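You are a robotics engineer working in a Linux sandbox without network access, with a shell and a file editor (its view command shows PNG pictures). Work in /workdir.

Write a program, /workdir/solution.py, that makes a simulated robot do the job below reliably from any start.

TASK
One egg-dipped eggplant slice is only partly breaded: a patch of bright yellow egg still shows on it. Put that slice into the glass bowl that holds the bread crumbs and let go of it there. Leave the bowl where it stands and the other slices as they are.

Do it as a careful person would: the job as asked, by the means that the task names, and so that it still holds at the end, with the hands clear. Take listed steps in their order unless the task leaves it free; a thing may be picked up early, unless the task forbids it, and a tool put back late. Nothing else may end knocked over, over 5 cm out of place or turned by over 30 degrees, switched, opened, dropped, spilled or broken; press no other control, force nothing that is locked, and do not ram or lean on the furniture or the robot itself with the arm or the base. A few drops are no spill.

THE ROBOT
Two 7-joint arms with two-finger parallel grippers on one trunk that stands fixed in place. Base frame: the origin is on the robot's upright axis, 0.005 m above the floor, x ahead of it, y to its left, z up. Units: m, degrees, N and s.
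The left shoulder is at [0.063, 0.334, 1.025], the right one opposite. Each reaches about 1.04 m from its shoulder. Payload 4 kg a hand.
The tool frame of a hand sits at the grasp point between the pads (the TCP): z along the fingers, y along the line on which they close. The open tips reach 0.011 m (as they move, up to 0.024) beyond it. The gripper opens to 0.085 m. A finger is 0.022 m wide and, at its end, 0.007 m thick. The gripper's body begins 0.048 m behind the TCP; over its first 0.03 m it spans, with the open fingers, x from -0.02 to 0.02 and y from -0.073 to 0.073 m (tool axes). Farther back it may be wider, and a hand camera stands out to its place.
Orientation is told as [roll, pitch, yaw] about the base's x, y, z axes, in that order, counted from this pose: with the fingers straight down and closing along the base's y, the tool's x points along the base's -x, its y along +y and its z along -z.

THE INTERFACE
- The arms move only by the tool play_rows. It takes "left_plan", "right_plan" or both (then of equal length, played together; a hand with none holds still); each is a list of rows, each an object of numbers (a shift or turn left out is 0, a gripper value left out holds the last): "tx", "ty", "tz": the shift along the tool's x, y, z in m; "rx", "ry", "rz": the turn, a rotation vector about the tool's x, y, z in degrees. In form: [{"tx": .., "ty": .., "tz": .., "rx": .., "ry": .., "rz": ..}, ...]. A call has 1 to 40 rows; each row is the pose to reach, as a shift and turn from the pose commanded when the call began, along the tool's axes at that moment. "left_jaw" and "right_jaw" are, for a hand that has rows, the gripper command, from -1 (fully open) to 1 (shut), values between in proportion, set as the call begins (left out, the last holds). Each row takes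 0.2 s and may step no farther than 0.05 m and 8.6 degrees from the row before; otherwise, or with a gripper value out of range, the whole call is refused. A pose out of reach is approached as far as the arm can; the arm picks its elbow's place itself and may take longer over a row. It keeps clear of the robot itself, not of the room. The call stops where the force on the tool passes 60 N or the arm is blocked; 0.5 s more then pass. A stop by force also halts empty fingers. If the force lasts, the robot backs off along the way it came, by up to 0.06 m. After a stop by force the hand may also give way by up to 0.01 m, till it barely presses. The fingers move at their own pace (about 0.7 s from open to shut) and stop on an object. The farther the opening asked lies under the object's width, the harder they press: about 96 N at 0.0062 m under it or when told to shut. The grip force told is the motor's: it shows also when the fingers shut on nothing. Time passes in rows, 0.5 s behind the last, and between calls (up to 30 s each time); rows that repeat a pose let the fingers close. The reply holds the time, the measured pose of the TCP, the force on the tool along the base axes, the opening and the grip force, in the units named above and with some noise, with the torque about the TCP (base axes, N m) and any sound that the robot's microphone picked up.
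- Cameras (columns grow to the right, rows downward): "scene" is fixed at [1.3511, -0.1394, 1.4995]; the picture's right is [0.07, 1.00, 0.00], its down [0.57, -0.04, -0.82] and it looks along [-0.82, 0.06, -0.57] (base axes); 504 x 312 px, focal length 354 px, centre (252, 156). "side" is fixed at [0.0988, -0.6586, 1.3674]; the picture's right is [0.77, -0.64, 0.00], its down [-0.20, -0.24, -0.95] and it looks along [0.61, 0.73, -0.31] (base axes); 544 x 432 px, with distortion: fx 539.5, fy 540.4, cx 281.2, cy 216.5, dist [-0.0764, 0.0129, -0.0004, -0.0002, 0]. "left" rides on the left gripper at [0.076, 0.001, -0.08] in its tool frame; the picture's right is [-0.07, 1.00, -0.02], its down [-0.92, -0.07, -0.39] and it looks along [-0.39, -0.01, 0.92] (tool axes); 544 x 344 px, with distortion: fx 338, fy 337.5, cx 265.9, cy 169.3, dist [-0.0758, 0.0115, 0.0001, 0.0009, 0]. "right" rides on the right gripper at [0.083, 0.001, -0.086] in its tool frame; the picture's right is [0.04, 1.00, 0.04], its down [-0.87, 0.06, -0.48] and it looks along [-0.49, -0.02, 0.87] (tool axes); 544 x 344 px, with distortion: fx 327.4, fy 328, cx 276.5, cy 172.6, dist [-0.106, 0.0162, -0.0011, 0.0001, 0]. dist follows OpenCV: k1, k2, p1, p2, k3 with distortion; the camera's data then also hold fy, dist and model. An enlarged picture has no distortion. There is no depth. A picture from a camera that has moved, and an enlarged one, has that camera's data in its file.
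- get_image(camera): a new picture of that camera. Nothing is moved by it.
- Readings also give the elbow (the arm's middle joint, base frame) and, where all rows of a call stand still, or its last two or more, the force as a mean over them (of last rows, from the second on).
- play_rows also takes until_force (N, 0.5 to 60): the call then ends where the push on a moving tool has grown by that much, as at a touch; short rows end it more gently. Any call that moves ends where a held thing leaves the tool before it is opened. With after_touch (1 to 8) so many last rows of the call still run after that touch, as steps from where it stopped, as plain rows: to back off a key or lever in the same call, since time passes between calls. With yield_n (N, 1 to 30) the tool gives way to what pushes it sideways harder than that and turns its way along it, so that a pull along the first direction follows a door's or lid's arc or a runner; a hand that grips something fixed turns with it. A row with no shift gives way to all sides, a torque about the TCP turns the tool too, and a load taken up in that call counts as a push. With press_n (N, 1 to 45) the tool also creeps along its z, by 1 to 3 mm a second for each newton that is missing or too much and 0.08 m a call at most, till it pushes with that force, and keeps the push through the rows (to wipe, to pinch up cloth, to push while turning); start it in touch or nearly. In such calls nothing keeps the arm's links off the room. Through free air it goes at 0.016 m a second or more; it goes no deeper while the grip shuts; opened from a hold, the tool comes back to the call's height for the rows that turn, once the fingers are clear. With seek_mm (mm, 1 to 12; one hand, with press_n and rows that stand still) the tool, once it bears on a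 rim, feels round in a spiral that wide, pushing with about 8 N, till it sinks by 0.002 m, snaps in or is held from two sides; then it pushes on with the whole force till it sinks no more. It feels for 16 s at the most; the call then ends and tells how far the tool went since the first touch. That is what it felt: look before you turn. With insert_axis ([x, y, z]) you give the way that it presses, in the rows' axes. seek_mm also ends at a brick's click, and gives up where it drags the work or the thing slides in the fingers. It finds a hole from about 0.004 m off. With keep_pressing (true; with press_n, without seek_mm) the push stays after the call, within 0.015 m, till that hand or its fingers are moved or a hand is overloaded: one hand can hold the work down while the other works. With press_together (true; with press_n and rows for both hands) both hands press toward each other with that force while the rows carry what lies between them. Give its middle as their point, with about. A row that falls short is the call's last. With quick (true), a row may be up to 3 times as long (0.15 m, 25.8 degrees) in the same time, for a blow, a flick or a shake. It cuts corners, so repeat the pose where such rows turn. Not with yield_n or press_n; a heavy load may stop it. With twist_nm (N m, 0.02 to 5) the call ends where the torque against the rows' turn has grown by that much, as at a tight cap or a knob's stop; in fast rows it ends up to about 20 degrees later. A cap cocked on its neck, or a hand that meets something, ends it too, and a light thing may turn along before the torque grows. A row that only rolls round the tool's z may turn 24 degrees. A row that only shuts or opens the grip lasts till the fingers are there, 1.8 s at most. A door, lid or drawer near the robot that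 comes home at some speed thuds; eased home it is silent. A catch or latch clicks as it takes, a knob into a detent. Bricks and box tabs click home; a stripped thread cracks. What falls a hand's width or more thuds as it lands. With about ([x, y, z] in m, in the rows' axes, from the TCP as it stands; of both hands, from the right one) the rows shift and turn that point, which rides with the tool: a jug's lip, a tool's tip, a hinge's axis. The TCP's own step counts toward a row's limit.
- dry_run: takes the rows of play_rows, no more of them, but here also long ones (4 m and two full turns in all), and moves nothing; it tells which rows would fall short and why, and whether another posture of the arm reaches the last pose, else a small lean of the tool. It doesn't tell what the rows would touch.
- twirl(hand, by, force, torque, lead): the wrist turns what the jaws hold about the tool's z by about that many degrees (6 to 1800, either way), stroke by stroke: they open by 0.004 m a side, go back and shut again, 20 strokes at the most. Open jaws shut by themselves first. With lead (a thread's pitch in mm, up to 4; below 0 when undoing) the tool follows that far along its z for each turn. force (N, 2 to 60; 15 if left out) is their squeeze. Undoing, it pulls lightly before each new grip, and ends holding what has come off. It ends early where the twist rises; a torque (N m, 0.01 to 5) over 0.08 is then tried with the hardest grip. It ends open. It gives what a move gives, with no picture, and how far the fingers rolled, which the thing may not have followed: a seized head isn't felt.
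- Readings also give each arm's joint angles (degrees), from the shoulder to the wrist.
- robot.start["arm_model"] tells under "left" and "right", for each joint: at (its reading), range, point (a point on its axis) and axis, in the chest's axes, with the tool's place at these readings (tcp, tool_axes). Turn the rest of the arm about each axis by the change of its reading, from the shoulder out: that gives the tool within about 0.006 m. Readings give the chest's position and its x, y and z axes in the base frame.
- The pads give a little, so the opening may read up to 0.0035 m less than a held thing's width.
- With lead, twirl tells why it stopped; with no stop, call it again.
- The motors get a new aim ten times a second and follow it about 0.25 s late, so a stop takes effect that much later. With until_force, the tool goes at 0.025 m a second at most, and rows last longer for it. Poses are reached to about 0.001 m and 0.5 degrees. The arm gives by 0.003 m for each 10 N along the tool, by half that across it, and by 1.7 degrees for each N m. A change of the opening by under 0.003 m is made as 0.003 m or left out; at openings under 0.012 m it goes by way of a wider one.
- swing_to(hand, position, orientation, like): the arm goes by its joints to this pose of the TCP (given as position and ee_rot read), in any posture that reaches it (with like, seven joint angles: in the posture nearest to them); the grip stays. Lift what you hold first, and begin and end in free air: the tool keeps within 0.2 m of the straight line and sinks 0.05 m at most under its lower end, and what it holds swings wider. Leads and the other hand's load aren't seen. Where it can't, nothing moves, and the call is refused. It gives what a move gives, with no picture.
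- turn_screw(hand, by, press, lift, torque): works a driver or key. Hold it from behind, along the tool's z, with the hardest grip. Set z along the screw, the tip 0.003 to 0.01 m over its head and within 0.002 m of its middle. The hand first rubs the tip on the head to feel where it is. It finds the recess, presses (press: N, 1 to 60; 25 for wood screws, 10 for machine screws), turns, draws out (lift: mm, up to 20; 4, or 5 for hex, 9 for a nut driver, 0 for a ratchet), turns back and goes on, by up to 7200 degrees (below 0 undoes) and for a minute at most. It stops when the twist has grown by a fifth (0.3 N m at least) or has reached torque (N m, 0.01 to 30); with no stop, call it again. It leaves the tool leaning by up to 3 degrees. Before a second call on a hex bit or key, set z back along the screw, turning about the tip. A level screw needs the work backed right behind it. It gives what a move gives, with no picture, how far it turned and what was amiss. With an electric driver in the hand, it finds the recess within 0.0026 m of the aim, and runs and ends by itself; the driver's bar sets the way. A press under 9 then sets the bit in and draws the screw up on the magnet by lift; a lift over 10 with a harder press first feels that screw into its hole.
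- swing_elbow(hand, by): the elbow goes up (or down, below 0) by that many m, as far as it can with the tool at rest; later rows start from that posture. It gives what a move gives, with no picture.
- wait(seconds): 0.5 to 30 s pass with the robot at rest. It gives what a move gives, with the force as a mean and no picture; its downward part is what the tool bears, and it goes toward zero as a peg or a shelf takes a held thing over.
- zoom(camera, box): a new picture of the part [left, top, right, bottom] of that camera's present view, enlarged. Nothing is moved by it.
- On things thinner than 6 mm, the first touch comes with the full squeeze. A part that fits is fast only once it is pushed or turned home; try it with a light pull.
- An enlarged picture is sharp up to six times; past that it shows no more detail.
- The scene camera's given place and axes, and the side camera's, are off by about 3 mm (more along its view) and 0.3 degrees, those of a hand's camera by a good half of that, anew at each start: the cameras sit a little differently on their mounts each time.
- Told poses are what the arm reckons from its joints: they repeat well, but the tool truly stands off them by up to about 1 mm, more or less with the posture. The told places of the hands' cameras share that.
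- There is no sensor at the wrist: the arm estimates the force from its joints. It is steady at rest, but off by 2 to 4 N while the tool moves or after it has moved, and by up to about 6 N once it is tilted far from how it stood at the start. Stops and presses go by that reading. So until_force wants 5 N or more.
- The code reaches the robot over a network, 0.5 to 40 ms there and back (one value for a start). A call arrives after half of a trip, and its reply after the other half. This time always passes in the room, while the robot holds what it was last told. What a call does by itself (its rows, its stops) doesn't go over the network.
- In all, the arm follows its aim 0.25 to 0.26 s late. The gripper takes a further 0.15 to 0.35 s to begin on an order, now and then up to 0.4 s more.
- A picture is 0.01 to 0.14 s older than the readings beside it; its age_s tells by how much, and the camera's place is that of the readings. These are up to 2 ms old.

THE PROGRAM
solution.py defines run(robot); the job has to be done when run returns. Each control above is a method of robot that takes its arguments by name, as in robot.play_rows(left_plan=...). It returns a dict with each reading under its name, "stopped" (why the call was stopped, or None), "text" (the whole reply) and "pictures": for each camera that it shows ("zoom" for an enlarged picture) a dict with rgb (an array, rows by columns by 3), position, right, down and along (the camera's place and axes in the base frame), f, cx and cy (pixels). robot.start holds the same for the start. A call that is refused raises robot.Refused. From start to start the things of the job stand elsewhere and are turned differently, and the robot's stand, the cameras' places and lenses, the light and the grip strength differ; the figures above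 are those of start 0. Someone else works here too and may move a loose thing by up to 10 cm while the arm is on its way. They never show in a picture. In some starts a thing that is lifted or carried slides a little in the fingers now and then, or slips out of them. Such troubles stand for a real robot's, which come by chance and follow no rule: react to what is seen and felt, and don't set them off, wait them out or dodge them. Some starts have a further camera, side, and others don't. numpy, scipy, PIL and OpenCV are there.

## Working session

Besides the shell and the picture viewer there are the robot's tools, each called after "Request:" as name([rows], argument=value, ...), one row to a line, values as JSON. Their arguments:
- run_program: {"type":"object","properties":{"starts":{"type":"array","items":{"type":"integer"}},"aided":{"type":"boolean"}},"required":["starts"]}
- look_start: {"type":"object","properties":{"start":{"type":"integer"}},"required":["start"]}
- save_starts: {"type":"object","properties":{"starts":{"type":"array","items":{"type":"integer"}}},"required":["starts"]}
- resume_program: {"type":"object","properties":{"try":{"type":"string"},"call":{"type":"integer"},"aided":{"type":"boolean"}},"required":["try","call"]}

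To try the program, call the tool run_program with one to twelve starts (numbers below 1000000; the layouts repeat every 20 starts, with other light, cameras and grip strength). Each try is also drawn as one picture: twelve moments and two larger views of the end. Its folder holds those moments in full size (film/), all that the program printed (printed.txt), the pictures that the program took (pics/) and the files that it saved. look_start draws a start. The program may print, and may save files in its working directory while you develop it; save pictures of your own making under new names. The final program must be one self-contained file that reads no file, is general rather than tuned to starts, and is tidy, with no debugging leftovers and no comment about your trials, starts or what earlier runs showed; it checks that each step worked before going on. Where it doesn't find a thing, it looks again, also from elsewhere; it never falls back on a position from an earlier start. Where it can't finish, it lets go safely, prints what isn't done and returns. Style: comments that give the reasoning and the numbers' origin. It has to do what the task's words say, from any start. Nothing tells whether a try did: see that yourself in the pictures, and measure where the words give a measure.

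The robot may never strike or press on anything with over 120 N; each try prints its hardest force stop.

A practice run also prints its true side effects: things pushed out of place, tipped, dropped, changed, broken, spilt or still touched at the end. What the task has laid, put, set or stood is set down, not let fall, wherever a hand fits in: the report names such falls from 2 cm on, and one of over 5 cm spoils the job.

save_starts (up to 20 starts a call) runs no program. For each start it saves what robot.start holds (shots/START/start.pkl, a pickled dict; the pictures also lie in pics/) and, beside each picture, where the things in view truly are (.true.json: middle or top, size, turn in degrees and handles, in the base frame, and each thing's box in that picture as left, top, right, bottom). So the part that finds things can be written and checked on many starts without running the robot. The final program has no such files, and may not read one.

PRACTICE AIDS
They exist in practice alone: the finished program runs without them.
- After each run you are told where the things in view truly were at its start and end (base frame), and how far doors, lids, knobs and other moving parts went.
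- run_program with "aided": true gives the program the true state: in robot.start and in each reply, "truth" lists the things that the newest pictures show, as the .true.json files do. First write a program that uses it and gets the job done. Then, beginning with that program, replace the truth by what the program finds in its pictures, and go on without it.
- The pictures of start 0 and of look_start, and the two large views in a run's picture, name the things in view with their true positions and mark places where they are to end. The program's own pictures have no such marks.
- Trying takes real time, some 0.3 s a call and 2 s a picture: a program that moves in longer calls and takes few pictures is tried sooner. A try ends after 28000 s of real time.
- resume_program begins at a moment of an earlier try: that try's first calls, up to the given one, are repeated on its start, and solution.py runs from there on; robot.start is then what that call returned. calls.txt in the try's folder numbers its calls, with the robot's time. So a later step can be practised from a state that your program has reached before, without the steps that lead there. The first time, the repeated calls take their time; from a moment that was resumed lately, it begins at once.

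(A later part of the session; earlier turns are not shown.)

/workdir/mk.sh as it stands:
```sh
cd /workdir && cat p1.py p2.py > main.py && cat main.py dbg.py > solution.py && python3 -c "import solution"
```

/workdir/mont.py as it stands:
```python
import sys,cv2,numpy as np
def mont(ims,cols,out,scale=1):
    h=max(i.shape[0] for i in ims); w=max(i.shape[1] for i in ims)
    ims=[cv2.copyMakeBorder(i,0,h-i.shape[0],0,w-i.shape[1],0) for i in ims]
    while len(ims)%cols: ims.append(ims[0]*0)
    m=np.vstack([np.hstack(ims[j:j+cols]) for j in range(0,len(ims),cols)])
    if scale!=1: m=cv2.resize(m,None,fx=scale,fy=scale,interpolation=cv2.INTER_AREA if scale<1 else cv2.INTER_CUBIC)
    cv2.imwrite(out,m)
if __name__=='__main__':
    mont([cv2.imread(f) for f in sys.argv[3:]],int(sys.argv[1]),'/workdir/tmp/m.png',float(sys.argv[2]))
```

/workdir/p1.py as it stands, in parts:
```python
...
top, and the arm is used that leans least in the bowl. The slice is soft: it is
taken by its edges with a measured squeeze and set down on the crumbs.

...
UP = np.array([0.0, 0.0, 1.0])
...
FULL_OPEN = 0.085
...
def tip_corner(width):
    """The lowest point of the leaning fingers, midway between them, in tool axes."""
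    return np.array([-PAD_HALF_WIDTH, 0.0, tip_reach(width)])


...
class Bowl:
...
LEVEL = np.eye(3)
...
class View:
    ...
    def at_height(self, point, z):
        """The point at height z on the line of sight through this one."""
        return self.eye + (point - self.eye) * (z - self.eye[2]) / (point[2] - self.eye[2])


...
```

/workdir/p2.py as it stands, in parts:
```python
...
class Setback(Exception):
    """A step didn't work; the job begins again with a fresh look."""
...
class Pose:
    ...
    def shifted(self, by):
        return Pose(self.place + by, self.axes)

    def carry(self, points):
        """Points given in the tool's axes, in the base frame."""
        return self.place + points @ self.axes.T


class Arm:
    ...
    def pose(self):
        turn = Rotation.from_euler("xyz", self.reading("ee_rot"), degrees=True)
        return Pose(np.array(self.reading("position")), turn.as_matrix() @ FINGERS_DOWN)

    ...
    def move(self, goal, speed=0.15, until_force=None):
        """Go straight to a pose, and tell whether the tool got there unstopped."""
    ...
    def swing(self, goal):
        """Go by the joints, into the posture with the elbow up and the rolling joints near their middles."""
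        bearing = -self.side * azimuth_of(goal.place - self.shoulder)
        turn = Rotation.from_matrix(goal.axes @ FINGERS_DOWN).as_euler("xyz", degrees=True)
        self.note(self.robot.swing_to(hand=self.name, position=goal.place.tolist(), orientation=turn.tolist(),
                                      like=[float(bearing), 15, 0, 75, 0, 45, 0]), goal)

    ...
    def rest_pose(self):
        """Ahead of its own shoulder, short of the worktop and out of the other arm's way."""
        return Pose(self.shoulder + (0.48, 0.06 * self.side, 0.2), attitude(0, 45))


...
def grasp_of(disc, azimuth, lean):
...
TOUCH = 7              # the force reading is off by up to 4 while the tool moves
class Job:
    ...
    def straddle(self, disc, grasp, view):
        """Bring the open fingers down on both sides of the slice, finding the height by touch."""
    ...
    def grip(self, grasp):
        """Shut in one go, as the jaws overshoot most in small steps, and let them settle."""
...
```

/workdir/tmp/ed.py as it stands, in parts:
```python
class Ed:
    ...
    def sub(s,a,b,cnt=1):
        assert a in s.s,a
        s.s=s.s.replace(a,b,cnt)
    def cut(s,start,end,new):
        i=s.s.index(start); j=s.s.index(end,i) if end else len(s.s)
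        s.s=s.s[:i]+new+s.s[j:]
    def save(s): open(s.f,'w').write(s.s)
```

```bash
cd /workdir && cat p2.py && cat dbg.py && cat tmp/ed.py tmp/lib.py
```

```text
# ---------------------------------------------------------------- the arms

class Setback(Exception):
    """A step didn't work; the job begins again with a fresh look."""


class Unfinished(Exception):
    """The job can't be done."""


@dataclass
class Pose:
    place: np.ndarray
    axes: np.ndarray

    def shifted(self, by):
        return Pose(self.place + by, self.axes)

    def carry(self, points):
        """Points given in the tool's axes, in the base frame."""
        return self.place + points @ self.axes.T


class Arm:
    def __init__(self, robot, name):
        self.robot, self.name = robot, name
        self.side = 1 if name == "left" else -1
        self.readings = robot.start
        self.commanded = self.pose
        self.opening = FULL_OPEN

        model = robot.start["arm_model"][name]
        shoulder, elbow, wrist = np.array(model["point"])[1::2]
        self.shoulder = robot.start["chest position"] + shoulder @ np.array(robot.start["chest axes"])
        self.hand_length = np.linalg.norm(model["tcp"] - wrist)
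        # 98.7 % of the full stretch leaves the elbow bent by about 18 degrees.
        self.stretch = 0.987 * (np.linalg.norm(elbow - shoulder) + np.linalg.norm(wrist - elbow))

        camera = robot.start["pictures"].get(name) or robot.get_image(camera=name)["pictures"][name]
        self.lens = (camera["position"] - self.pose.place) @ self.pose.axes
        self.sight = camera["along"] @ self.pose.axes

    def reading(self, what):
        return self.readings[f"{self.name}_{what}"]

    @property
    def pose(self):
        turn = Rotation.from_euler("xyz", self.reading("ee_rot"), degrees=True)
        return Pose(np.array(self.reading("position")), turn.as_matrix() @ FINGERS_DOWN)

    def holding(self):
        """Empty fingers read about 0.1 and up to 0.5. The softest slice gives about 1,
        with dips, so a low reading is taken again."""
        forces = [self.reading("finger_force")]
        while len(forces) < 4 and max(forces) < 0.75:
            self.wait(0.5)
            forces.append(self.reading("finger_force"))
        return max(forces) >= 0.75 or np.mean(forces) > 0.35

    def reaches(self, pose):
        wrist = pose.place - self.hand_length * pose.axes[:, 2]
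        return np.linalg.norm(wrist - self.shoulder) < self.stretch

    def note(self, reply, goal):
        """Rows count from the commanded pose, which stays with the tool where a move ends short."""
        self.readings = reply
        there = not reply["stopped"] and np.linalg.norm(self.pose.place - goal.place) < 0.004
        self.commanded = goal if there else self.pose

    def move(self, goal, speed=0.15, until_force=None):
        """Go straight to a pose, and tell whether the tool got there unstopped."""
        start = self.commanded
        shift = (goal.place - start.place) @ start.axes
        turn = Rotation.from_matrix(start.axes.T @ goal.axes).as_rotvec(degrees=True)
        # Rows last 0.2 s. Eased in and out, the longest is 1.5 times the mean.
        count = np.ceil(max(np.linalg.norm(shift) / (0.2 * speed), np.linalg.norm(turn) / 4))
        along = np.linspace(0, 1, int(np.clip(count, 1, 39)) + 1)[1:]
        rows = [dict(zip(("tx", "ty", "tz", "rx", "ry", "rz"), (share * np.r_[shift, turn]).tolist()))
                for share in [*(along ** 2 * (3 - 2 * along)), 1.0]]
        guard = {"until_force": until_force} if until_force else {}
        self.note(self.robot.play_rows(**{f"{self.name}_plan": rows}, **guard), goal)
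        return not self.readings["stopped"] and np.linalg.norm(self.pose.place - goal.place) < 0.008

    def swing(self, goal):
        """Go by the joints, into the posture with the elbow up and the rolling joints near their middles."""
        bearing = -self.side * azimuth_of(goal.place - self.shoulder)
        turn = Rotation.from_matrix(goal.axes @ FINGERS_DOWN).as_euler("xyz", degrees=True)
        self.note(self.robot.swing_to(hand=self.name, position=goal.place.tolist(), orientation=turn.tolist(),
                                      like=[float(bearing), 15, 0, 75, 0, 45, 0]), goal)

    def set_opening(self, width):
        self.opening = min(width, FULL_OPEN)
        reply = self.robot.play_rows(**{f"{self.name}_plan": [{}] * 3,
                                        f"{self.name}_jaw": float(1 - 2 * self.opening / FULL_OPEN)})
        self.note(reply, self.commanded)
        if reply["stopped"]:    # cut short, so the fingers may still be moving
            self.wait(0.8)

    def wait(self, seconds):
        self.readings = self.robot.wait(seconds=seconds)

    def look(self):
        view = View(self.robot.get_image(camera=self.name)["pictures"][self.name])
        for box in hand_boxes(self.reading("grip_width")):
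            corners = np.stack(np.meshgrid(*box), -1).reshape(-1, 3)
            if corners[:, 2].min() > -0.05:    # the rest lies behind the picture's lower edge
                view.hide(self.pose.carry(corners))
        return view

    def viewpoint(self, eye, target):
        """The pose that has this hand's camera at `eye`, looking at `target`."""
        axes = attitude(0, 45)
        aim, _ = Rotation.align_vectors([unit(target - eye)], [axes @ self.sight])
        axes = aim.as_matrix() @ axes
        return Pose(eye - axes @ self.lens, axes)

    def rest_pose(self):
        """Ahead of its own shoulder, short of the worktop and out of the other arm's way."""
        return Pose(self.shoulder + (0.48, 0.06 * self.side, 0.2), attitude(0, 45))


# ---------------------------------------------------------------- planning

LEAST_LEAN = 28        # with less, the hand gains no room in the bowl
MOST_LEAN = 62         # from 67 on, the housing under the hand is as low as the fingertips
# The slice gives about a millimetre for each 0.2 to 1 N. It hangs safely from 0.005 of squash on;
# from 0.009 on, the jaws' overshoot may crush it.
SQUASH = 0.0068
TIP_CLEARANCE = 0.0015
HELD_OPENING = 0.065       # the usual slice's, for planning the room in the bowl
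RELEASE_OPENING = 0.079    # frees the slice by 3 mm a side, with the finger links still narrow
GLASS_MARGIN = 0.005
CARRY_HEIGHT = RIM_HEIGHT + 0.016    # of the fingertips over the crumbs; low, in case the slice slips


@dataclass
class Grasp:
    azimuth: float
    lean: float
    width: float
    pose: Pose    # with the slice squeezed

    @property
    def corner(self):
        return tip_corner(self.width - SQUASH)


def tips_at(point, axes, corner):
    return Pose(point - axes @ corner, axes)


def grasp_of(disc, azimuth, lean):
    across = disc.outline @ heading(azimuth + 90)
    width = np.ptp(across)
    # A leaning pad meets the slice's edge with a triangle, about 0.006 high at the edge's
    # middle. That has to be centred on the slice's weight, or the slice swings in the grip.
    slope = np.tan(np.radians(lean))
    local = ((across.max() + across.min()) / 2 * heading(azimuth + 90)
             + 0.003 * (slope - 1 / slope) * heading(azimuth)
             + (TIP_CLEARANCE - SLICE_THICKNESS) * UP)
    pose = tips_at(disc.middle + disc.axes @ local, disc.axes @ attitude(azimuth, lean),
                   tip_corner(width - SQUASH))
    return Grasp(azimuth, lean, width, pose)


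def bowl_pose(arm, bowl, beyond, height, least_lean):
    """The steepest pose in reach with the fingertips that far beyond the bowl's middle
    and that high over the crumbs: (pose, lean), or None."""
    azimuth = azimuth_of(bowl.middle - arm.shoulder)
    point = bowl.middle + beyond * heading(azimuth) + height * UP
    for lean in range(least_lean, MOST_LEAN + 1):
        pose = tips_at(point, attitude(azimuth, lean), tip_corner(HELD_OPENING))
        if arm.reaches(pose):
            return pose, lean
    return None


@dataclass
class Release:
    beyond: float
    height: float
    lean: float
    pose: Pose


def plan_release(arm, bowl):
    """The lowest pose in the bowl at which the hand clears the glass, shut or open; or None."""
    hand = np.concatenate([hand_points(RELEASE_OPENING), hand_points(HELD_OPENING)])
    for height in np.arange(0.001, 0.04, 0.002):
        options = []
        # Going past the middle takes the hand off the near rim; the heap leaves the slice 0.018.
        for beyond in (0.0, 0.004, 0.008, 0.012):
            found = bowl_pose(arm, bowl, beyond, height, LEAST_LEAN)
            if found:
                options.append((bowl.gap(found[0].carry(hand)), Release(beyond, height, found[1], found[0])))
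        if options:
            gap, release = max(options, key=lambda option: min(option[0], 1.5 * GLASS_MARGIN))
            if gap >= GLASS_MARGIN:
                return release
    return None


def plan_grasp(arm, disc, bowl, blocked):
    """This arm's best grasp, with the set-down in mind: (cost, grasp), or None.

    `blocked` lists (middle, azimuth) of grasps at which the fingers didn't get down.
    """
    release = plan_release(arm, bowl)
    over = release and bowl_pose(arm, bowl, release.beyond, CARRY_HEIGHT, 42)
    if not over:
        return None
    hand = hand_points(FULL_OPEN)
    lift = max(bowl.middle[2] + CARRY_HEIGHT + SLICE_THICKNESS - disc.middle[2], 0.04) * UP
    options = []
    for azimuth in range(-75, 76, 3):
        # Beginning at the lean needed over the bowl, the slice is carried level.
        grasps = (grasp_of(disc, azimuth, lean) for lean in range(over[1], MOST_LEAN + 1))
        grasp = next((one for one in grasps if arm.reaches(one.pose.shifted(lift))), None)
        if grasp is None or grasp.width > FULL_OPEN - 0.005:
            continue
        gap = bowl.gap(grasp.pose.carry(hand))
        if gap < 0.002:
            continue
        # In mm of fall. Width counts most: off its narrow way the oval turns in the grip.
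        cost = (1000 * (release.height + 3 * grasp.width + max(0, 0.012 - gap))
                + 0.2 * (grasp.lean - release.lean) + 0.1 * grasp.lean
                + sum(max(0, 30 - abs(azimuth - tried)) for middle, tried in blocked
                      if level_distance(middle, disc.middle) < 0.02))
        options.append((cost, grasp))
    return min(options, key=lambda option: option[0], default=None)


# ---------------------------------------------------------------- the job

ATTEMPTS = 7
MOVED = 0.11           # someone may shift a thing by up to 0.1
TOUCH = 7              # the force reading is off by up to 4 while the tool moves


class Job:
    def __init__(self, robot):
        self.arms = [Arm(robot, "left"), Arm(robot, "right")]
        self.arm = None          # the one at work
        self.bowl = None
        self.taken_from = None   # the pose at which the slice in the hand was gripped
        self.lifted = False      # till then, the slice can't be in the bowl
        self.narrowest = None    # the slice's width before any grip has dented it
        self.blocked = []

    def do(self):
        self.turn_cameras_up()
        for attempt in range(ATTEMPTS + 1):
            disc = self.survey()
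            if disc is None:
                return
            if attempt == ATTEMPTS:
                raise Unfinished(f"{ATTEMPTS} attempts failed")
            try:
                grasp, outline = self.pick_up(disc)
                self.set_down(grasp, outline)
            except Setback as setback:
                print(f"Looking again: {setback}.")
            self.withdraw()

    def turn_cameras_up(self):
        for arm in self.arms:    # apart first, as the cameras swing wide
            arm.move(replace(arm.rest_pose().shifted((-0.1, 0, 0)), axes=arm.commanded.axes))
        for arm in self.arms:
            arm.swing(arm.rest_pose())
            if arm.reading("grip_width") < FULL_OPEN - 0.002:
                arm.set_opening(FULL_OPEN)

    def survey(self):
        """Find the bowl and the slice with both hand cameras, from one station after another.

        Gives the slice, or None once it is seen in the bowl.
        """
        # The stations cover the band of the worktop that a leaning hand reaches.
        stations = [(0.84, 0), (0.84, -0.17), (0.84, 0.17), (0.74, -0.06), (0.94, 0.06)]
        views, disc, bowl = [], None, None
        for x, y in stations:
            target = np.array([x, y, WORKTOP])
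            # The arm that moves outward goes first, so the hands stay apart.
            for arm in sorted(self.arms, key=lambda arm: arm.side * (arm.pose.place[1] - y)):
                arm.move(arm.viewpoint(target + (-0.11, 0.15 * arm.side, 0.41), target))
            views += [arm.look() for arm in self.arms]
            bowl = bowl or self.known_bowl(views[-2:]) or locate_bowl(views, target, 0.45)
            if not bowl:
                continue
            self.bowl = bowl
            if self.lifted and any(egg_on_crumbs(view, bowl) for view in views):
                return None
            disc = locate_slice(views, target, 0.45)
            if disc and not bowl.holds(disc.middle):
                return disc
            if disc and self.lifted:
                return None
        raise Unfinished(f"the {'partly breaded slice' if bowl else 'bowl of crumbs'} wasn't found")

    def known_bowl(self, views):
        """The slice may cover the crumbs by now, so the bowl is followed by its rim.
        No other bowl can have come as near to where it stood."""
        if self.bowl is None:
            return None
        middle, strength = rim_near(views, self.bowl.middle, MOVED)
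        return Bowl(middle) if strength > PLAIN_RIM else None

    def pick_up(self, disc):
        """Grip and lift the slice. Gives the grasp and the slice's outline in the tool's axes."""
        plans = [(plan_grasp(arm, disc, self.bowl, self.blocked), arm) for arm in self.arms]
        plans = [(*plan, arm) for plan, arm in plans if plan]
        if not plans:
            raise Unfinished("no arm can both take the slice where it lies and reach into the bowl")
        _, grasp, self.arm = min(plans, key=lambda plan: plan[0])
        for arm in self.arms:
            if arm is not self.arm:
                arm.move(arm.rest_pose())

        self.narrowest = self.narrowest or np.ptp(disc.outline @ SPOKES.T, axis=0).min()
        disc, grasp, view = self.line_up(disc, grasp)
        disc, grasp = self.straddle(disc, grasp, view)
        self.grip(grasp)
        self.taken_from, self.lifted = self.arm.commanded, True
        outline = (disc.middle + disc.outline @ disc.axes.T - grasp.pose.place) @ grasp.pose.axes

        tips = self.taken_from.carry(grasp.corner)
        tips[2] = max(tips[2] + 0.02, self.bowl.middle[2] + CARRY_HEIGHT)
        self.carry_to(tips_at(tips, attitude(grasp.azimuth, grasp.lean), grasp.corner), 0.06)
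        return grasp, outline

    def line_up(self, disc, grasp):
        """Look at the slice from close by, and follow it if it was moved meanwhile."""
        for _ in range(4):
            # From 0.07 short of the slice, all of it shows beyond the fingers.
            self.arm.move(grasp.pose.shifted(0.07 * (UP - heading(grasp.azimuth))))
            view = self.arm.look()
            # The size is kept from the far views, where the camera's own error counts less.
            seen = [one.resized(disc.radius) for one in slices_in(view, disc.middle, MOVED, disc.axes)]
            plan = seen and plan_grasp(self.arm, seen[0], self.bowl, self.blocked)
            if not plan:
                break
            moved = level_distance(seen[0].middle, disc.middle)
            disc, grasp = seen[0], plan[1]
            if moved < 0.015:
                return disc, grasp, view
        raise Setback("the slice isn't where it was")

    def straddle(self, disc, grasp, view):
        """Bring the open fingers down on both sides of the slice, finding the height by touch."""
        arm, normal, ahead = self.arm, disc.axes[:, 2], disc.axes @ heading(grasp.azimuth)
        # The cameras' height may be 0.008 off, so stop well over the slice for a last look.
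        if not arm.move(grasp.pose.shifted(0.018 * normal), 0.08):
            raise Setback("the way to the slice is barred")
        front = disc.middle + 0.015 * ahead    # the part that is still in the picture
        twin, fit = match(view, arm.look(), front, disc.axes, 0.018, 0.02)
        if fit < 0.3 or abs((twin - front) @ grasp.pose.axes[:, 1]) > 0.003 or abs((twin - front) @ ahead) > 0.01:
            raise Setback("the slice isn't between the fingers")

        expected = disc.middle - SLICE_THICKNESS * normal
        for _ in range(2):    # a stop that comes too high may be the reading's error
            arm.move(grasp.pose.shifted(-0.022 * normal), 0.013, until_force=TOUCH)
            error = (arm.pose.carry(tip_corner(FULL_OPEN)) - expected) @ normal
            if error < 0.006:
                break
        else:
            self.blocked.append((disc.middle, grasp.azimuth))
            raise Setback("the fingers met something before they were down")

        if disc.axes is LEVEL:
            # The same two views gave both heights, so the touch corrects the bowl's too.
            self.bowl = Bowl(self.bowl.middle + error * UP)
            disc = replace(disc, middle=view.at_height(disc.middle, disc.middle[2] + error))
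        else:
            disc = replace(disc, middle=disc.middle + error * normal)
        grasp = grasp_of(disc, grasp.azimuth, grasp.lean)
        arm.move(grasp.pose, 0.03)
        return disc, grasp

    def grip(self, grasp):
        """Shut in one go, as the jaws overshoot most in small steps, and let them settle."""
        arm = self.arm
        arm.set_opening(max(grasp.width, self.narrowest) - SQUASH)
        for _ in range(5):
            before = arm.reading("grip_width")
            arm.wait(0.5)
            width = arm.reading("grip_width")
            if abs(width - before) < 0.001 and abs(width - arm.opening) < 0.003:
                if arm.holding():
                    return
                break
        raise Setback("the fingers got no hold on the slice")

    def carry_to(self, pose, speed, until_force=None):
        for _ in range(4):    # in so light a grip, a call may stop though the slice is still there
            arrived = self.arm.move(pose, speed, until_force)
            if not self.arm.holding():
                raise Setback("the slice slipped out of the fingers")
            if arrived:
                return
            if "force" in (self.arm.readings["stopped"] or ""):
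                break
        raise Setback("the arm was stopped with the slice")

    def set_down(self, grasp, outline):
        arm = self.arm
        release = self.centre_over_bowl(grasp, outline)
        # The hand steepens on the first stretch, which adds to the force reading's error.
        self.carry_to(release.pose.shifted(0.018 * UP), 0.06, until_force=2 * TOUCH)
        arm.move(release.pose, 0.015, until_force=TOUCH)
        if arm.pose.place[2] - release.pose.place[2] > 0.008:
            arm.move(release.pose, 0.015, until_force=TOUCH)
        self.taken_from = None
        arm.set_opening(max(RELEASE_OPENING, grasp.width + 0.004))

    def centre_over_bowl(self, grasp, outline):
        """Carry the slice over the bowl, and check by the rim that the bowl is still there."""
        arm = self.arm
        for _ in range(4):
            release = plan_release(arm, self.bowl)
            over = release and bowl_pose(arm, self.bowl, release.beyond, CARRY_HEIGHT, grasp.lean)
            if not over:
                break
            self.carry_to(over[0], 0.12)
            view = arm.look()
            view.hide(arm.pose.carry(outline))
            _, here = rim_near([view], self.bowl.middle, 0.006)
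            middle, best = rim_near([view], self.bowl.middle, MOVED)
            if best < PLAIN_RIM:
                break
            if here > 0.85 * best:
                return release
            self.bowl = Bowl(middle)
        raise Setback("the bowl isn't where it was")

    def withdraw(self):
        """Lay back a slice that is still in the hand, and take the hand straight up and out."""
        arm = self.arm
        if arm is None:
            return
        if self.taken_from is not None and arm.holding():
            height = self.bowl.middle[2] + CARRY_HEIGHT + 0.03
            arm.move(arm.commanded.shifted((height - arm.commanded.place[2]) * UP), 0.06)
            arm.move(self.taken_from.shifted((height - self.taken_from.place[2]) * UP), 0.12)
            arm.move(self.taken_from, 0.03, until_force=TOUCH)
        self.taken_from = None
        if arm.opening < RELEASE_OPENING:
            arm.set_opening(max(RELEASE_OPENING, arm.opening + 0.011))
        # Drawing back a little on the way up keeps the pose in reach.
        back = -heading(azimuth_of(arm.commanded.place - arm.shoulder))
        arm.move(arm.commanded.shifted(0.07 * UP + 0.018 * back), 0.06)
        arm.move(arm.commanded.shifted(0.1 * UP + 0.08 * back))
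        arm.set_opening(FULL_OPEN)
        arm.move(arm.rest_pose())
        self.arm = None


def run(robot):
    job = Job(robot)
    try:
        job.do()
        print("Done: the partly breaded slice lies in the bowl of crumbs.")
    except (Unfinished, robot.Refused) as reason:
        print(f"Not done: the slice wasn't seen in the bowl of crumbs; {reason}.")
        try:
            job.withdraw()
        except robot.Refused as refusal:
            print(f"The hand couldn't be withdrawn: {refusal}.")


# ---- development logging (not part of the final file)
_run = run


def run(robot):
    import pickle, sys, time, traceback
    log = [("start", {}, robot.start, [])]
    lines = []

    class Proxy:
        start = robot.start
        Refused = robot.Refused

        def __getattr__(self, name):
            def call(**kw):
                where, f = [], sys._getframe(1)
                while f and f.f_code.co_name != "run":
                    where.append(f.f_code.co_name); f = f.f_back
                where = where[::-1][1:]
                try:
                    r = getattr(robot, name)(**kw)
                except robot.Refused as e:
                    lines.append(f"{len(log)} {'/'.join(where)} REFUSED {e}")
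                    raise
                log.append((name, kw, r, where))
                h = kw.get("hand") or kw.get("camera") or ("left" if "left_plan" in kw else "right")
                if "time" in r and h in ("left", "right"):
                    lines.append(f"{len(log)-1} t={r['time']:.1f} {'/'.join(where)} {h} p={np.round(r[h+'_position'],4).tolist()} e={r[h+'_ee_rot']} F={r[h+'_force']} w={r[h+'_grip_width']} g={r[h+'_finger_force']} {(r['stopped'] or '')[:90]}")
                else:
                    lines.append(f"{len(log)-1} {'/'.join(where)} {name} {h}")
                return r
            return call
    t0 = time.process_time()
    try:
        _run(Proxy())
    except Exception:
        print(traceback.format_exc()[-900:])
    print("cpu %.0f" % (time.process_time() - t0))
    open("trace.txt", "w").write("\n".join(lines) + "\n")
    pickle.dump(log, open("log.pkl", "wb"))
class Ed:
    def __init__(s,f): s.f=f; s.s=open(f).read()
    def sub(s,a,b,cnt=1):
        assert a in s.s,a
        s.s=s.s.replace(a,b,cnt)
    def cut(s,start,end,new):
        i=s.s.index(start); j=s.s.index(end,i) if end else len(s.s)
        s.s=s.s[:i]+new+s.s[j:]
    def save(s): open(s.f,'w').write(s.s)
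import sys,pickle,glob; sys.path.insert(0,'/workdir')
from main import *
from mont import mont
np.set_printoptions(precision=3,suppress=True,linewidth=170)
def views(d):
    """(index, where, view, truth, readings, hand) of each picture of a run"""
    L=pickle.load(open(d+'/log.pkl','rb')); out=[]; last=L[0][2]
    for i,(n,kw,r,w) in enumerate(L):
        if 'time' in r: last=r
        if n=='get_image':
            h=kw['camera']; v=View(r['pictures'][h])
            pose=Pose(np.array(last[h+'_position']),Rotation.from_euler('xyz',last[h+'_ee_rot'],degrees=True).as_matrix()@FINGERS_DOWN)
            for box in hand_boxes(last[h+'_grip_width']):
                c=np.stack(np.meshgrid(*box),-1).reshape(-1,3)
                if c[:,2].min()>-0.05: v.hide(pose.carry(c))
            v.i=i; v.where=w; v.truth={t['name']:t for t in r.get('truth',[])}; v.pose=pose; v.hand=h; v.last=last
            out.append(v)
    return out,{t['name']:t for t in L[0][2].get('truth',[])}
def draw(v,*loops):
    im=v.picture['rgb'][...,::-1].copy()
    for k,l in enumerate(loops):
        cv2.polylines(im,[(v.pixels(l)*16).astype(np.int32)],True,[(0,0,255),(255,0,0),(0,255,0),(255,0,255)][k%4],1,cv2.LINE_AA,4)
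    return im
SL='egg-dipped eggplant slice'
```

```bash
cd /workdir && ls runs | tail -20 && cat runs/017_*55*/trace.txt | cut -c1-230 | head -90; cat runs/017_*55*/printed.txt
```

```text
016_start29
016_start3
016_start31
016_start32
016_start33
016_start5
016_start7
016_start8
017_start51
017_start52
017_start53
017_start54
017_start55
017_start56
017_start57
017_start58
017_start59
017_start60
017_start61
017_start63
1 t=3.9 turn_cameras_up/move left p=[0.4438, 0.3942, 1.225] e=[0.0, 0.0, -0.1] F=[-2.2, -0.2, 0.6] w=0.0851 g=0.0 
2 t=5.6 turn_cameras_up/move right p=[0.4348, -0.393, 1.2247] e=[-0.1, 0.0, -0.1] F=[-2.2, 0.2, -1.1] w=0.0851 g=0.0 
3 t=14.1 turn_cameras_up/swing left p=[0.5437, 0.394, 1.2248] e=[0.0, 45.1, -179.8] F=[0.1, -0.5, 0.0] w=0.0851 g=0.1 
4 t=21.8 turn_cameras_up/swing right p=[0.5353, -0.3925, 1.2254] e=[0.4, 45.1, -179.7] F=[0.5, 2.3, 1.2] w=0.0851 g=0.1 
5 t=24.9 survey/move right p=[0.7235, -0.1125, 1.2145] e=[-26.5, 40.2, 168.5] F=[-0.9, 2.0, -0.7] w=0.0851 g=0.1 
6 t=28.0 survey/move left p=[0.7193, 0.1084, 1.2216] e=[26.6, 37.9, -169.6] F=[0.3, 2.3, 0.2] w=0.0851 g=0.0 
7 survey/look get_image left
8 survey/look get_image right
9 t=30.7 survey/move right p=[0.723, -0.2824, 1.2147] e=[-26.8, 40.0, 168.2] F=[-1.7, 2.3, 0.3] w=0.0851 g=0.1 
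10 t=32.7 survey/move left p=[0.7192, -0.0615, 1.222] e=[26.7, 37.8, -169.6] F=[-0.2, 1.4, 0.5] w=0.0851 g=0.1 
11 survey/look get_image left
12 survey/look get_image right
13 t=39.1 pick_up/move left p=[0.544, 0.3943, 1.2249] e=[0.0, 45.2, -179.9] F=[-1.1, -0.2, 0.6] w=0.0851 g=0.1 
14 t=42.2 pick_up/line_up/move right p=[0.7624, -0.0046, 1.0112] e=[0.0, 42.9, 155.9] F=[-1.0, 1.5, 0.7] w=0.0851 g=0.0 
15 pick_up/line_up/look get_image right
16 t=44.2 pick_up/straddle/move right p=[0.8274, -0.0387, 0.9596] e=[-0.1, 42.9, 155.9] F=[-1.6, 1.0, -0.5] w=0.0851 g=0.1 
17 pick_up/straddle/look get_image right
18 t=46.9 pick_up/straddle/move right p=[0.8278, -0.0389, 0.9428] e=[-0.1, 43.2, 155.8] F=[-1.2, 2.2, 0.9] w=0.0851 g=0.5 stopped in row 11 (right hand): the force on the tool changed by as much as was asked; the
19 t=48.4 pick_up/straddle/move right p=[0.8276, -0.0388, 0.9428] e=[-0.1, 43.2, 155.8] F=[-0.5, 1.8, 1.7] w=0.0851 g=0.3 stopped in row 5 (right hand): the force on the tool changed by as much as was asked; the 
20 t=50.5 withdraw/move right p=[0.8108, -0.0451, 1.0128] e=[-0.1, 43.2, 155.8] F=[-0.5, 0.5, -0.7] w=0.0851 g=0.2 
21 t=52.2 withdraw/move right p=[0.7371, -0.074, 1.1133] e=[-0.2, 42.8, 155.9] F=[1.0, 2.0, -1.6] w=0.0851 g=0.1 
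22 t=53.3 withdraw/set_opening right p=[0.7372, -0.074, 1.1128] e=[-0.1, 42.8, 156.0] F=[1.0, 1.8, -1.3] w=0.0851 g=0.0 
23 t=56.8 withdraw/move right p=[0.5385, -0.3943, 1.2266] e=[-0.2, 44.7, 179.9] F=[-0.7, 1.1, 0.5] w=0.0851 g=0.1 
24 t=59.9 survey/move left p=[0.7197, 0.1088, 1.2233] e=[26.7, 38.1, -169.5] F=[-0.9, 0.3, 1.7] w=0.0851 g=0.0 
25 t=63.0 survey/move right p=[0.7254, -0.1125, 1.2152] e=[-26.5, 39.8, 168.4] F=[-2.1, 0.0, -0.1] w=0.0851 g=0.0 
26 survey/look get_image left
27 survey/look get_image right
28 t=66.8 pick_up/move left p=[0.5434, 0.3946, 1.2252] e=[0.3, 45.2, -179.7] F=[0.0, 0.4, 0.0] w=0.0851 g=0.0 
29 t=69.1 pick_up/line_up/move right p=[0.7585, -0.0453, 1.0093] e=[-0.3, 41.7, -174.0] F=[-0.8, 1.0, -0.6] w=0.0851 g=0.0 
30 pick_up/line_up/look get_image right
31 t=71.0 pick_up/straddle/move right p=[0.8299, -0.0397, 0.9569] e=[-0.4, 41.7, -174.0] F=[-2.2, 0.0, -0.4] w=0.0851 g=0.1 
32 pick_up/straddle/look get_image right
33 t=73.6 pick_up/straddle/move right p=[0.8298, -0.0392, 0.9427] e=[0.0, 41.9, -173.7] F=[-2.1, 2.2, 1.4] w=0.0851 g=0.1 stopped in row 10 (right hand): the force on the tool changed by as much as was asked; the
34 t=75.2 pick_up/straddle/move right p=[0.829, -0.0401, 0.9425] e=[0.0, 41.8, -173.8] F=[-2.2, 2.1, 0.6] w=0.0851 g=0.7 stopped in row 5 (right hand): the force on the tool changed by as much as was asked; the 
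35 t=77.3 withdraw/move right p=[0.8121, -0.0464, 1.0128] e=[0.1, 41.9, -173.7] F=[-1.5, 0.2, 0.0] w=0.0851 g=0.1 
36 t=79.0 withdraw/move right p=[0.7377, -0.0752, 1.1119] e=[0.1, 41.8, -173.7] F=[-2.3, 2.3, -1.2] w=0.0851 g=0.0 
37 t=80.1 withdraw/set_opening right p=[0.738, -0.0751, 1.112] e=[0.1, 41.9, -173.7] F=[-2.4, 2.3, -1.0] w=0.0851 g=0.0 
38 t=83.6 withdraw/move right p=[0.5354, -0.3924, 1.2248] e=[-0.1, 44.8, -180.0] F=[-1.0, 2.1, -0.5] w=0.0851 g=0.1 
39 t=86.7 survey/move right p=[0.7243, -0.1125, 1.2143] e=[-26.5, 40.1, 168.0] F=[-2.1, 0.5, 0.8] w=0.0851 g=0.0 
40 t=89.8 survey/move left p=[0.7187, 0.1091, 1.2237] e=[26.9, 38.2, -169.5] F=[-1.2, 2.0, 0.4] w=0.0851 g=0.0 
41 survey/look get_image left
42 survey/look get_image right
43 t=93.5 pick_up/move left p=[0.5431, 0.3945, 1.2251] e=[0.3, 45.2, -179.8] F=[-1.4, -0.8, 1.2] w=0.0851 g=0.1 
44 t=96.6 pick_up/line_up/move right p=[0.7677, 0.0048, 1.0088] e=[0.0, 55.7, 146.8] F=[-0.5, 1.2, 1.0] w=0.0851 g=0.0 
45 pick_up/line_up/look get_image right
46 t=98.6 pick_up/straddle/move right p=[0.8278, -0.0378, 0.9559] e=[-0.3, 62.1, 143.6] F=[-1.4, 2.7, -0.8] w=0.0851 g=0.0 
47 pick_up/straddle/look get_image right
48 t=101.0 pick_up/straddle/move right p=[0.8279, -0.0388, 0.9424] e=[-0.3, 62.0, 143.6] F=[-1.1, 1.9, 1.7] w=0.0851 g=0.2 stopped in row 10 (right hand): the force on the tool changed by as much as was asked; the
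49 t=102.6 pick_up/straddle/move right p=[0.8276, -0.0383, 0.9424] e=[-0.3, 62.4, 143.6] F=[-1.2, 1.6, 1.9] w=0.0851 g=0.2 stopped in row 5 (right hand): the force on the tool changed by as much as was asked; the 
50 t=104.7 withdraw/move right p=[0.812, -0.0447, 1.0123] e=[0.2, 61.9, 144.0] F=[-2.0, 2.4, -0.6] w=0.0851 g=0.1 
51 t=106.4 withdraw/move right p=[0.7376, -0.0735, 1.1128] e=[0.1, 61.8, 144.0] F=[-0.3, 1.3, -0.4] w=0.0851 g=0.0 
52 t=107.5 withdraw/set_opening right p=[0.7379, -0.0736, 1.1126] e=[0.2, 61.8, 144.0] F=[-0.3, 1.2, -0.2] w=0.0851 g=0.1 
53 t=112.0 withdraw/move right p=[0.5389, -0.3937, 1.2262] e=[-0.3, 44.7, -179.9] F=[-1.5, 2.5, 2.0] w=0.0851 g=0.0 
54 t=115.1 survey/move right p=[0.7262, -0.1131, 1.2154] e=[-26.7, 39.5, 168.2] F=[-2.3, 0.0, 1.0] w=0.0851 g=0.2 
55 t=118.2 survey/move left p=[0.7182, 0.1085, 1.2236] e=[26.8, 38.1, -169.5] F=[-1.5, 1.4, -1.2] w=0.0851 g=0.1 
56 survey/look get_image left
57 survey/look get_image right
58 t=122.0 pick_up/move left p=[0.5435, 0.3942, 1.2256] e=[0.5, 45.0, -179.8] F=[-2.0, -0.6, 0.5] w=0.0851 g=0.0 
59 t=124.7 pick_up/line_up/move right p=[0.7503, -0.0526, 1.0618] e=[-7.2, 41.2, 172.2] F=[-1.0, 2.0, -0.2] w=0.0851 g=0.1 
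60 pick_up/line_up/look get_image right
61 t=125.8 pick_up/straddle/move right p=[0.7536, -0.0543, 1.0584] e=[-7.2, 41.2, 171.8] F=[-1.4, 1.4, -0.1] w=0.0851 g=0.0 
62 t=127.3 withdraw/move right p=[0.7423, -0.0605, 1.1078] e=[-7.3, 41.1, 171.7] F=[-1.1, 1.4, 0.2] w=0.0851 g=0.1 
63 t=129.0 withdraw/move right p=[0.6673, -0.09, 1.2084] e=[-7.2, 41.2, 171.7] F=[-0.5, 1.2, -0.7] w=0.0851 g=0.0 
64 t=130.1 withdraw/set_opening right p=[0.6673, -0.09, 1.2084] e=[-7.2, 41.2, 171.8] F=[-0.5, 1.1, -0.6] w=0.0851 g=0.2 
65 t=133.2 withdraw/move right p=[0.534, -0.393, 1.2238] e=[-0.1, 45.4, 179.8] F=[-1.4, 3.4, 1.1] w=0.0851 g=0.1 
66 t=136.3 survey/move right p=[0.7228, -0.113, 1.2155] e=[-27.0, 40.1, 168.2] F=[-2.7, 1.9, 0.9] w=0.0851 g=0.0 
67 t=139.4 survey/move left p=[0.7187, 0.1092, 1.2233] e=[27.1, 37.9, -169.4] F=[-1.1, 1.1, -1.1] w=0.0851 g=0.1 
68 survey/look get_image left
69 survey/look get_image right
70 t=143.2 pick_up/move left p=[0.5428, 0.3946, 1.2257] e=[0.5, 45.2, -179.8] F=[-1.5, -1.5, 0.8] w=0.0851 g=0.1 
71 t=145.5 pick_up/line_up/move right p=[0.7627, -0.0633, 1.0097] e=[-0.2, 42.1, -159.0] F=[-0.9, -1.0, -1.5] w=0.0851 g=0.0 
72 pick_up/line_up/look get_image right
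73 t=147.1 pick_up/straddle/move right p=[0.7985, -0.0486, 0.9814] e=[0.1, 42.0, -173.8] F=[-1.5, 1.9, -0.5] w=0.0851 g=0.0 
74 t=149.2 withdraw/move right p=[0.782, -0.0558, 1.0519] e=[0.2, 42.1, -173.7] F=[-1.8, 1.4, -0.1] w=0.0851 g=0.0 
75 t=150.8 withdraw/move right p=[0.7066, -0.0845, 1.1519] e=[0.2, 42.1, -173.7] F=[0.3, 1.3, -0.4] w=0.0851 g=0.0 
76 t=152.0 withdraw/set_opening right p=[0.7068, -0.0845, 1.1515] e=[0.2, 42.1, -173.8] F=[0.2, 1.2, -0.5] w=0.0851 g=0.1 
77 t=155.3 withdraw/move right p=[0.5334, -0.3941, 1.2229] e=[-0.6, 45.2, 179.5] F=[-0.9, 1.5, -0.4] w=0.0851 g=0.1 
78 t=158.4 survey/move right p=[0.7227, -0.1136, 1.2145] e=[-26.8, 40.1, 167.8] F=[-0.5, 0.8, -1.0] w=0.0851 g=0.0 
79 t=161.5 survey/move left p=[0.7188, 0.1092, 1.2239] e=[27.0, 38.0, -169.2] F=[-1.8, 0.4, 1.0] w=0.0851 g=0.0 
80 survey/look get_image left
81 survey/look get_image right
82 t=165.2 pick_up/move left p=[0.5433, 0.3943, 1.2252] e=[0.5, 44.9, -179.5] F=[-1.5, -0.9, 0.7] w=0.0851 g=0.1 
83 t=167.5 pick_up/line_up/move right p=[0.7632, -0.065, 1.0085] e=[-0.3, 42.2, -159.4] F=[-1.7, 1.2, 2.0] w=0.0851 g=0.1 
84 pick_up/line_up/look get_image right
85 t=169.0 pick_up/straddle/move right p=[0.8003, -0.05, 0.9809] e=[-0.2, 42.1, -174.5] F=[-0.6, -0.1, 0.1] w=0.0851 g=0.1 
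86 t=171.1 withdraw/move right p=[0.7832, -0.0561, 1.0503] e=[-0.2, 42.1, -174.5] F=[-1.5, 1.6, -1.2] w=0.0851 g=0.0 
87 t=172.8 withdraw/move right p=[0.7083, -0.0848, 1.1504] e=[-0.2, 42.1, -174.5] F=[-1.5, 1.2, -1.6] w=0.0851 g=0.1 
88 t=173.9 withdraw/set_opening right p=[0.7085, -0.0849, 1.1501] e=[-0.2, 42.1, -174.5] F=[-1.5, 1.2, -1.7] w=0.0851 g=0.1 
89 t=177.2 withdraw/move right p=[0.5342, -0.3933, 1.2237] e=[-0.2, 45.0, 179.9] F=[-1.3, 1.6, 0.5] w=0.0851 g=0.1 
90 t=180.3 survey/move right p=[0.7229, -0.1126, 1.2139] e=[-26.9, 40.2, 168.2] F=[-1.2, 0.4, -0.5] w=0.0851 g=0.0 
Looking again: the fingers met something before they were down.
Looking again: the fingers met something before they were down.
Looking again: the fingers met something before they were down.
Looking again: the way to the slice is barred.
Looking again: the way to the slice is barred.
Looking again: the way to the slice is barred.
Looking again: the way to the slice is barred.
Not done: the slice wasn't seen in the bowl of crumbs; 7 attempts failed.
cpu 8
```

```bash
cd /workdir && cat > tmp/e20.py <<'EOF'
import sys; sys.path.insert(0,'tmp')
from ed import Ed
e=Ed('p2.py')
e.sub('''        disc, grasp = self.straddle(disc, grasp, view)
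        self.grip(grasp)
        self.taken_from, self.lifted = self.arm.commanded, True
''','''        seen_height = disc.middle[2]
        disc, grasp = self.straddle(disc, grasp, view)
        self.grip(grasp)
        if not self.lifted:    # the same cameras gave both heights, so the touch corrects the bowl's too
            self.bowl = Bowl(self.bowl.middle + (disc.middle[2] - seen_height) * UP)
        self.taken_from, self.lifted = self.arm.commanded, True
''')
e.sub('''        if not arm.move(grasp.pose.shifted(0.018 * normal), 0.08):
            raise Setback("the way to the slice is barred")
''','''        if not arm.move(grasp.pose.shifted(0.018 * normal), 0.08):
            self.blocked.append((disc.middle, grasp.azimuth))
            raise Setback("the hand didn't get to the slice")
''')
e.cut('''        for _ in range(2):    # a stop that comes too high''','''        grasp = grasp_of(disc, grasp.azimuth, grasp.lean)''','''        for _ in range(2):    # a stop that comes too high may be the force reading's error
            arm.move(grasp.pose.shifted(-0.028 * normal), 0.013, until_force=TOUCH)
            error = (arm.pose.carry(tip_corner(FULL_OPEN)) - expected) @ normal
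            if error < 0.006:
                break
        else:
            # A finger may stand on something. Within the cameras' error, only the grip can tell.
            self.blocked.append((disc.middle, grasp.azimuth))
            if error > 0.014:
                raise Setback("the fingers met something before they were down")

        if disc.axes is LEVEL:
            disc = replace(disc, middle=view.at_height(disc.middle, disc.middle[2] + error))
        else:
            disc = replace(disc, middle=disc.middle + error * normal)
''')
e.sub('''        arm.move(arm.rest_pose())
        self.arm = None
''','''        arm.move(arm.rest_pose())
        arm.swing(arm.rest_pose())    # over many straight moves the joints drift toward their limits
        self.arm = None
''')
e.save()
e=Ed('p1.py')
e.sub("taken by its edges with a measured squeeze and set down on the crumbs.","taken by its edges, squeezed by a few millimetres only, and set down on the crumbs.")
e.save()
EOF
python3 tmp/e20.py && sh mk.sh
```

```text
(no output)
```

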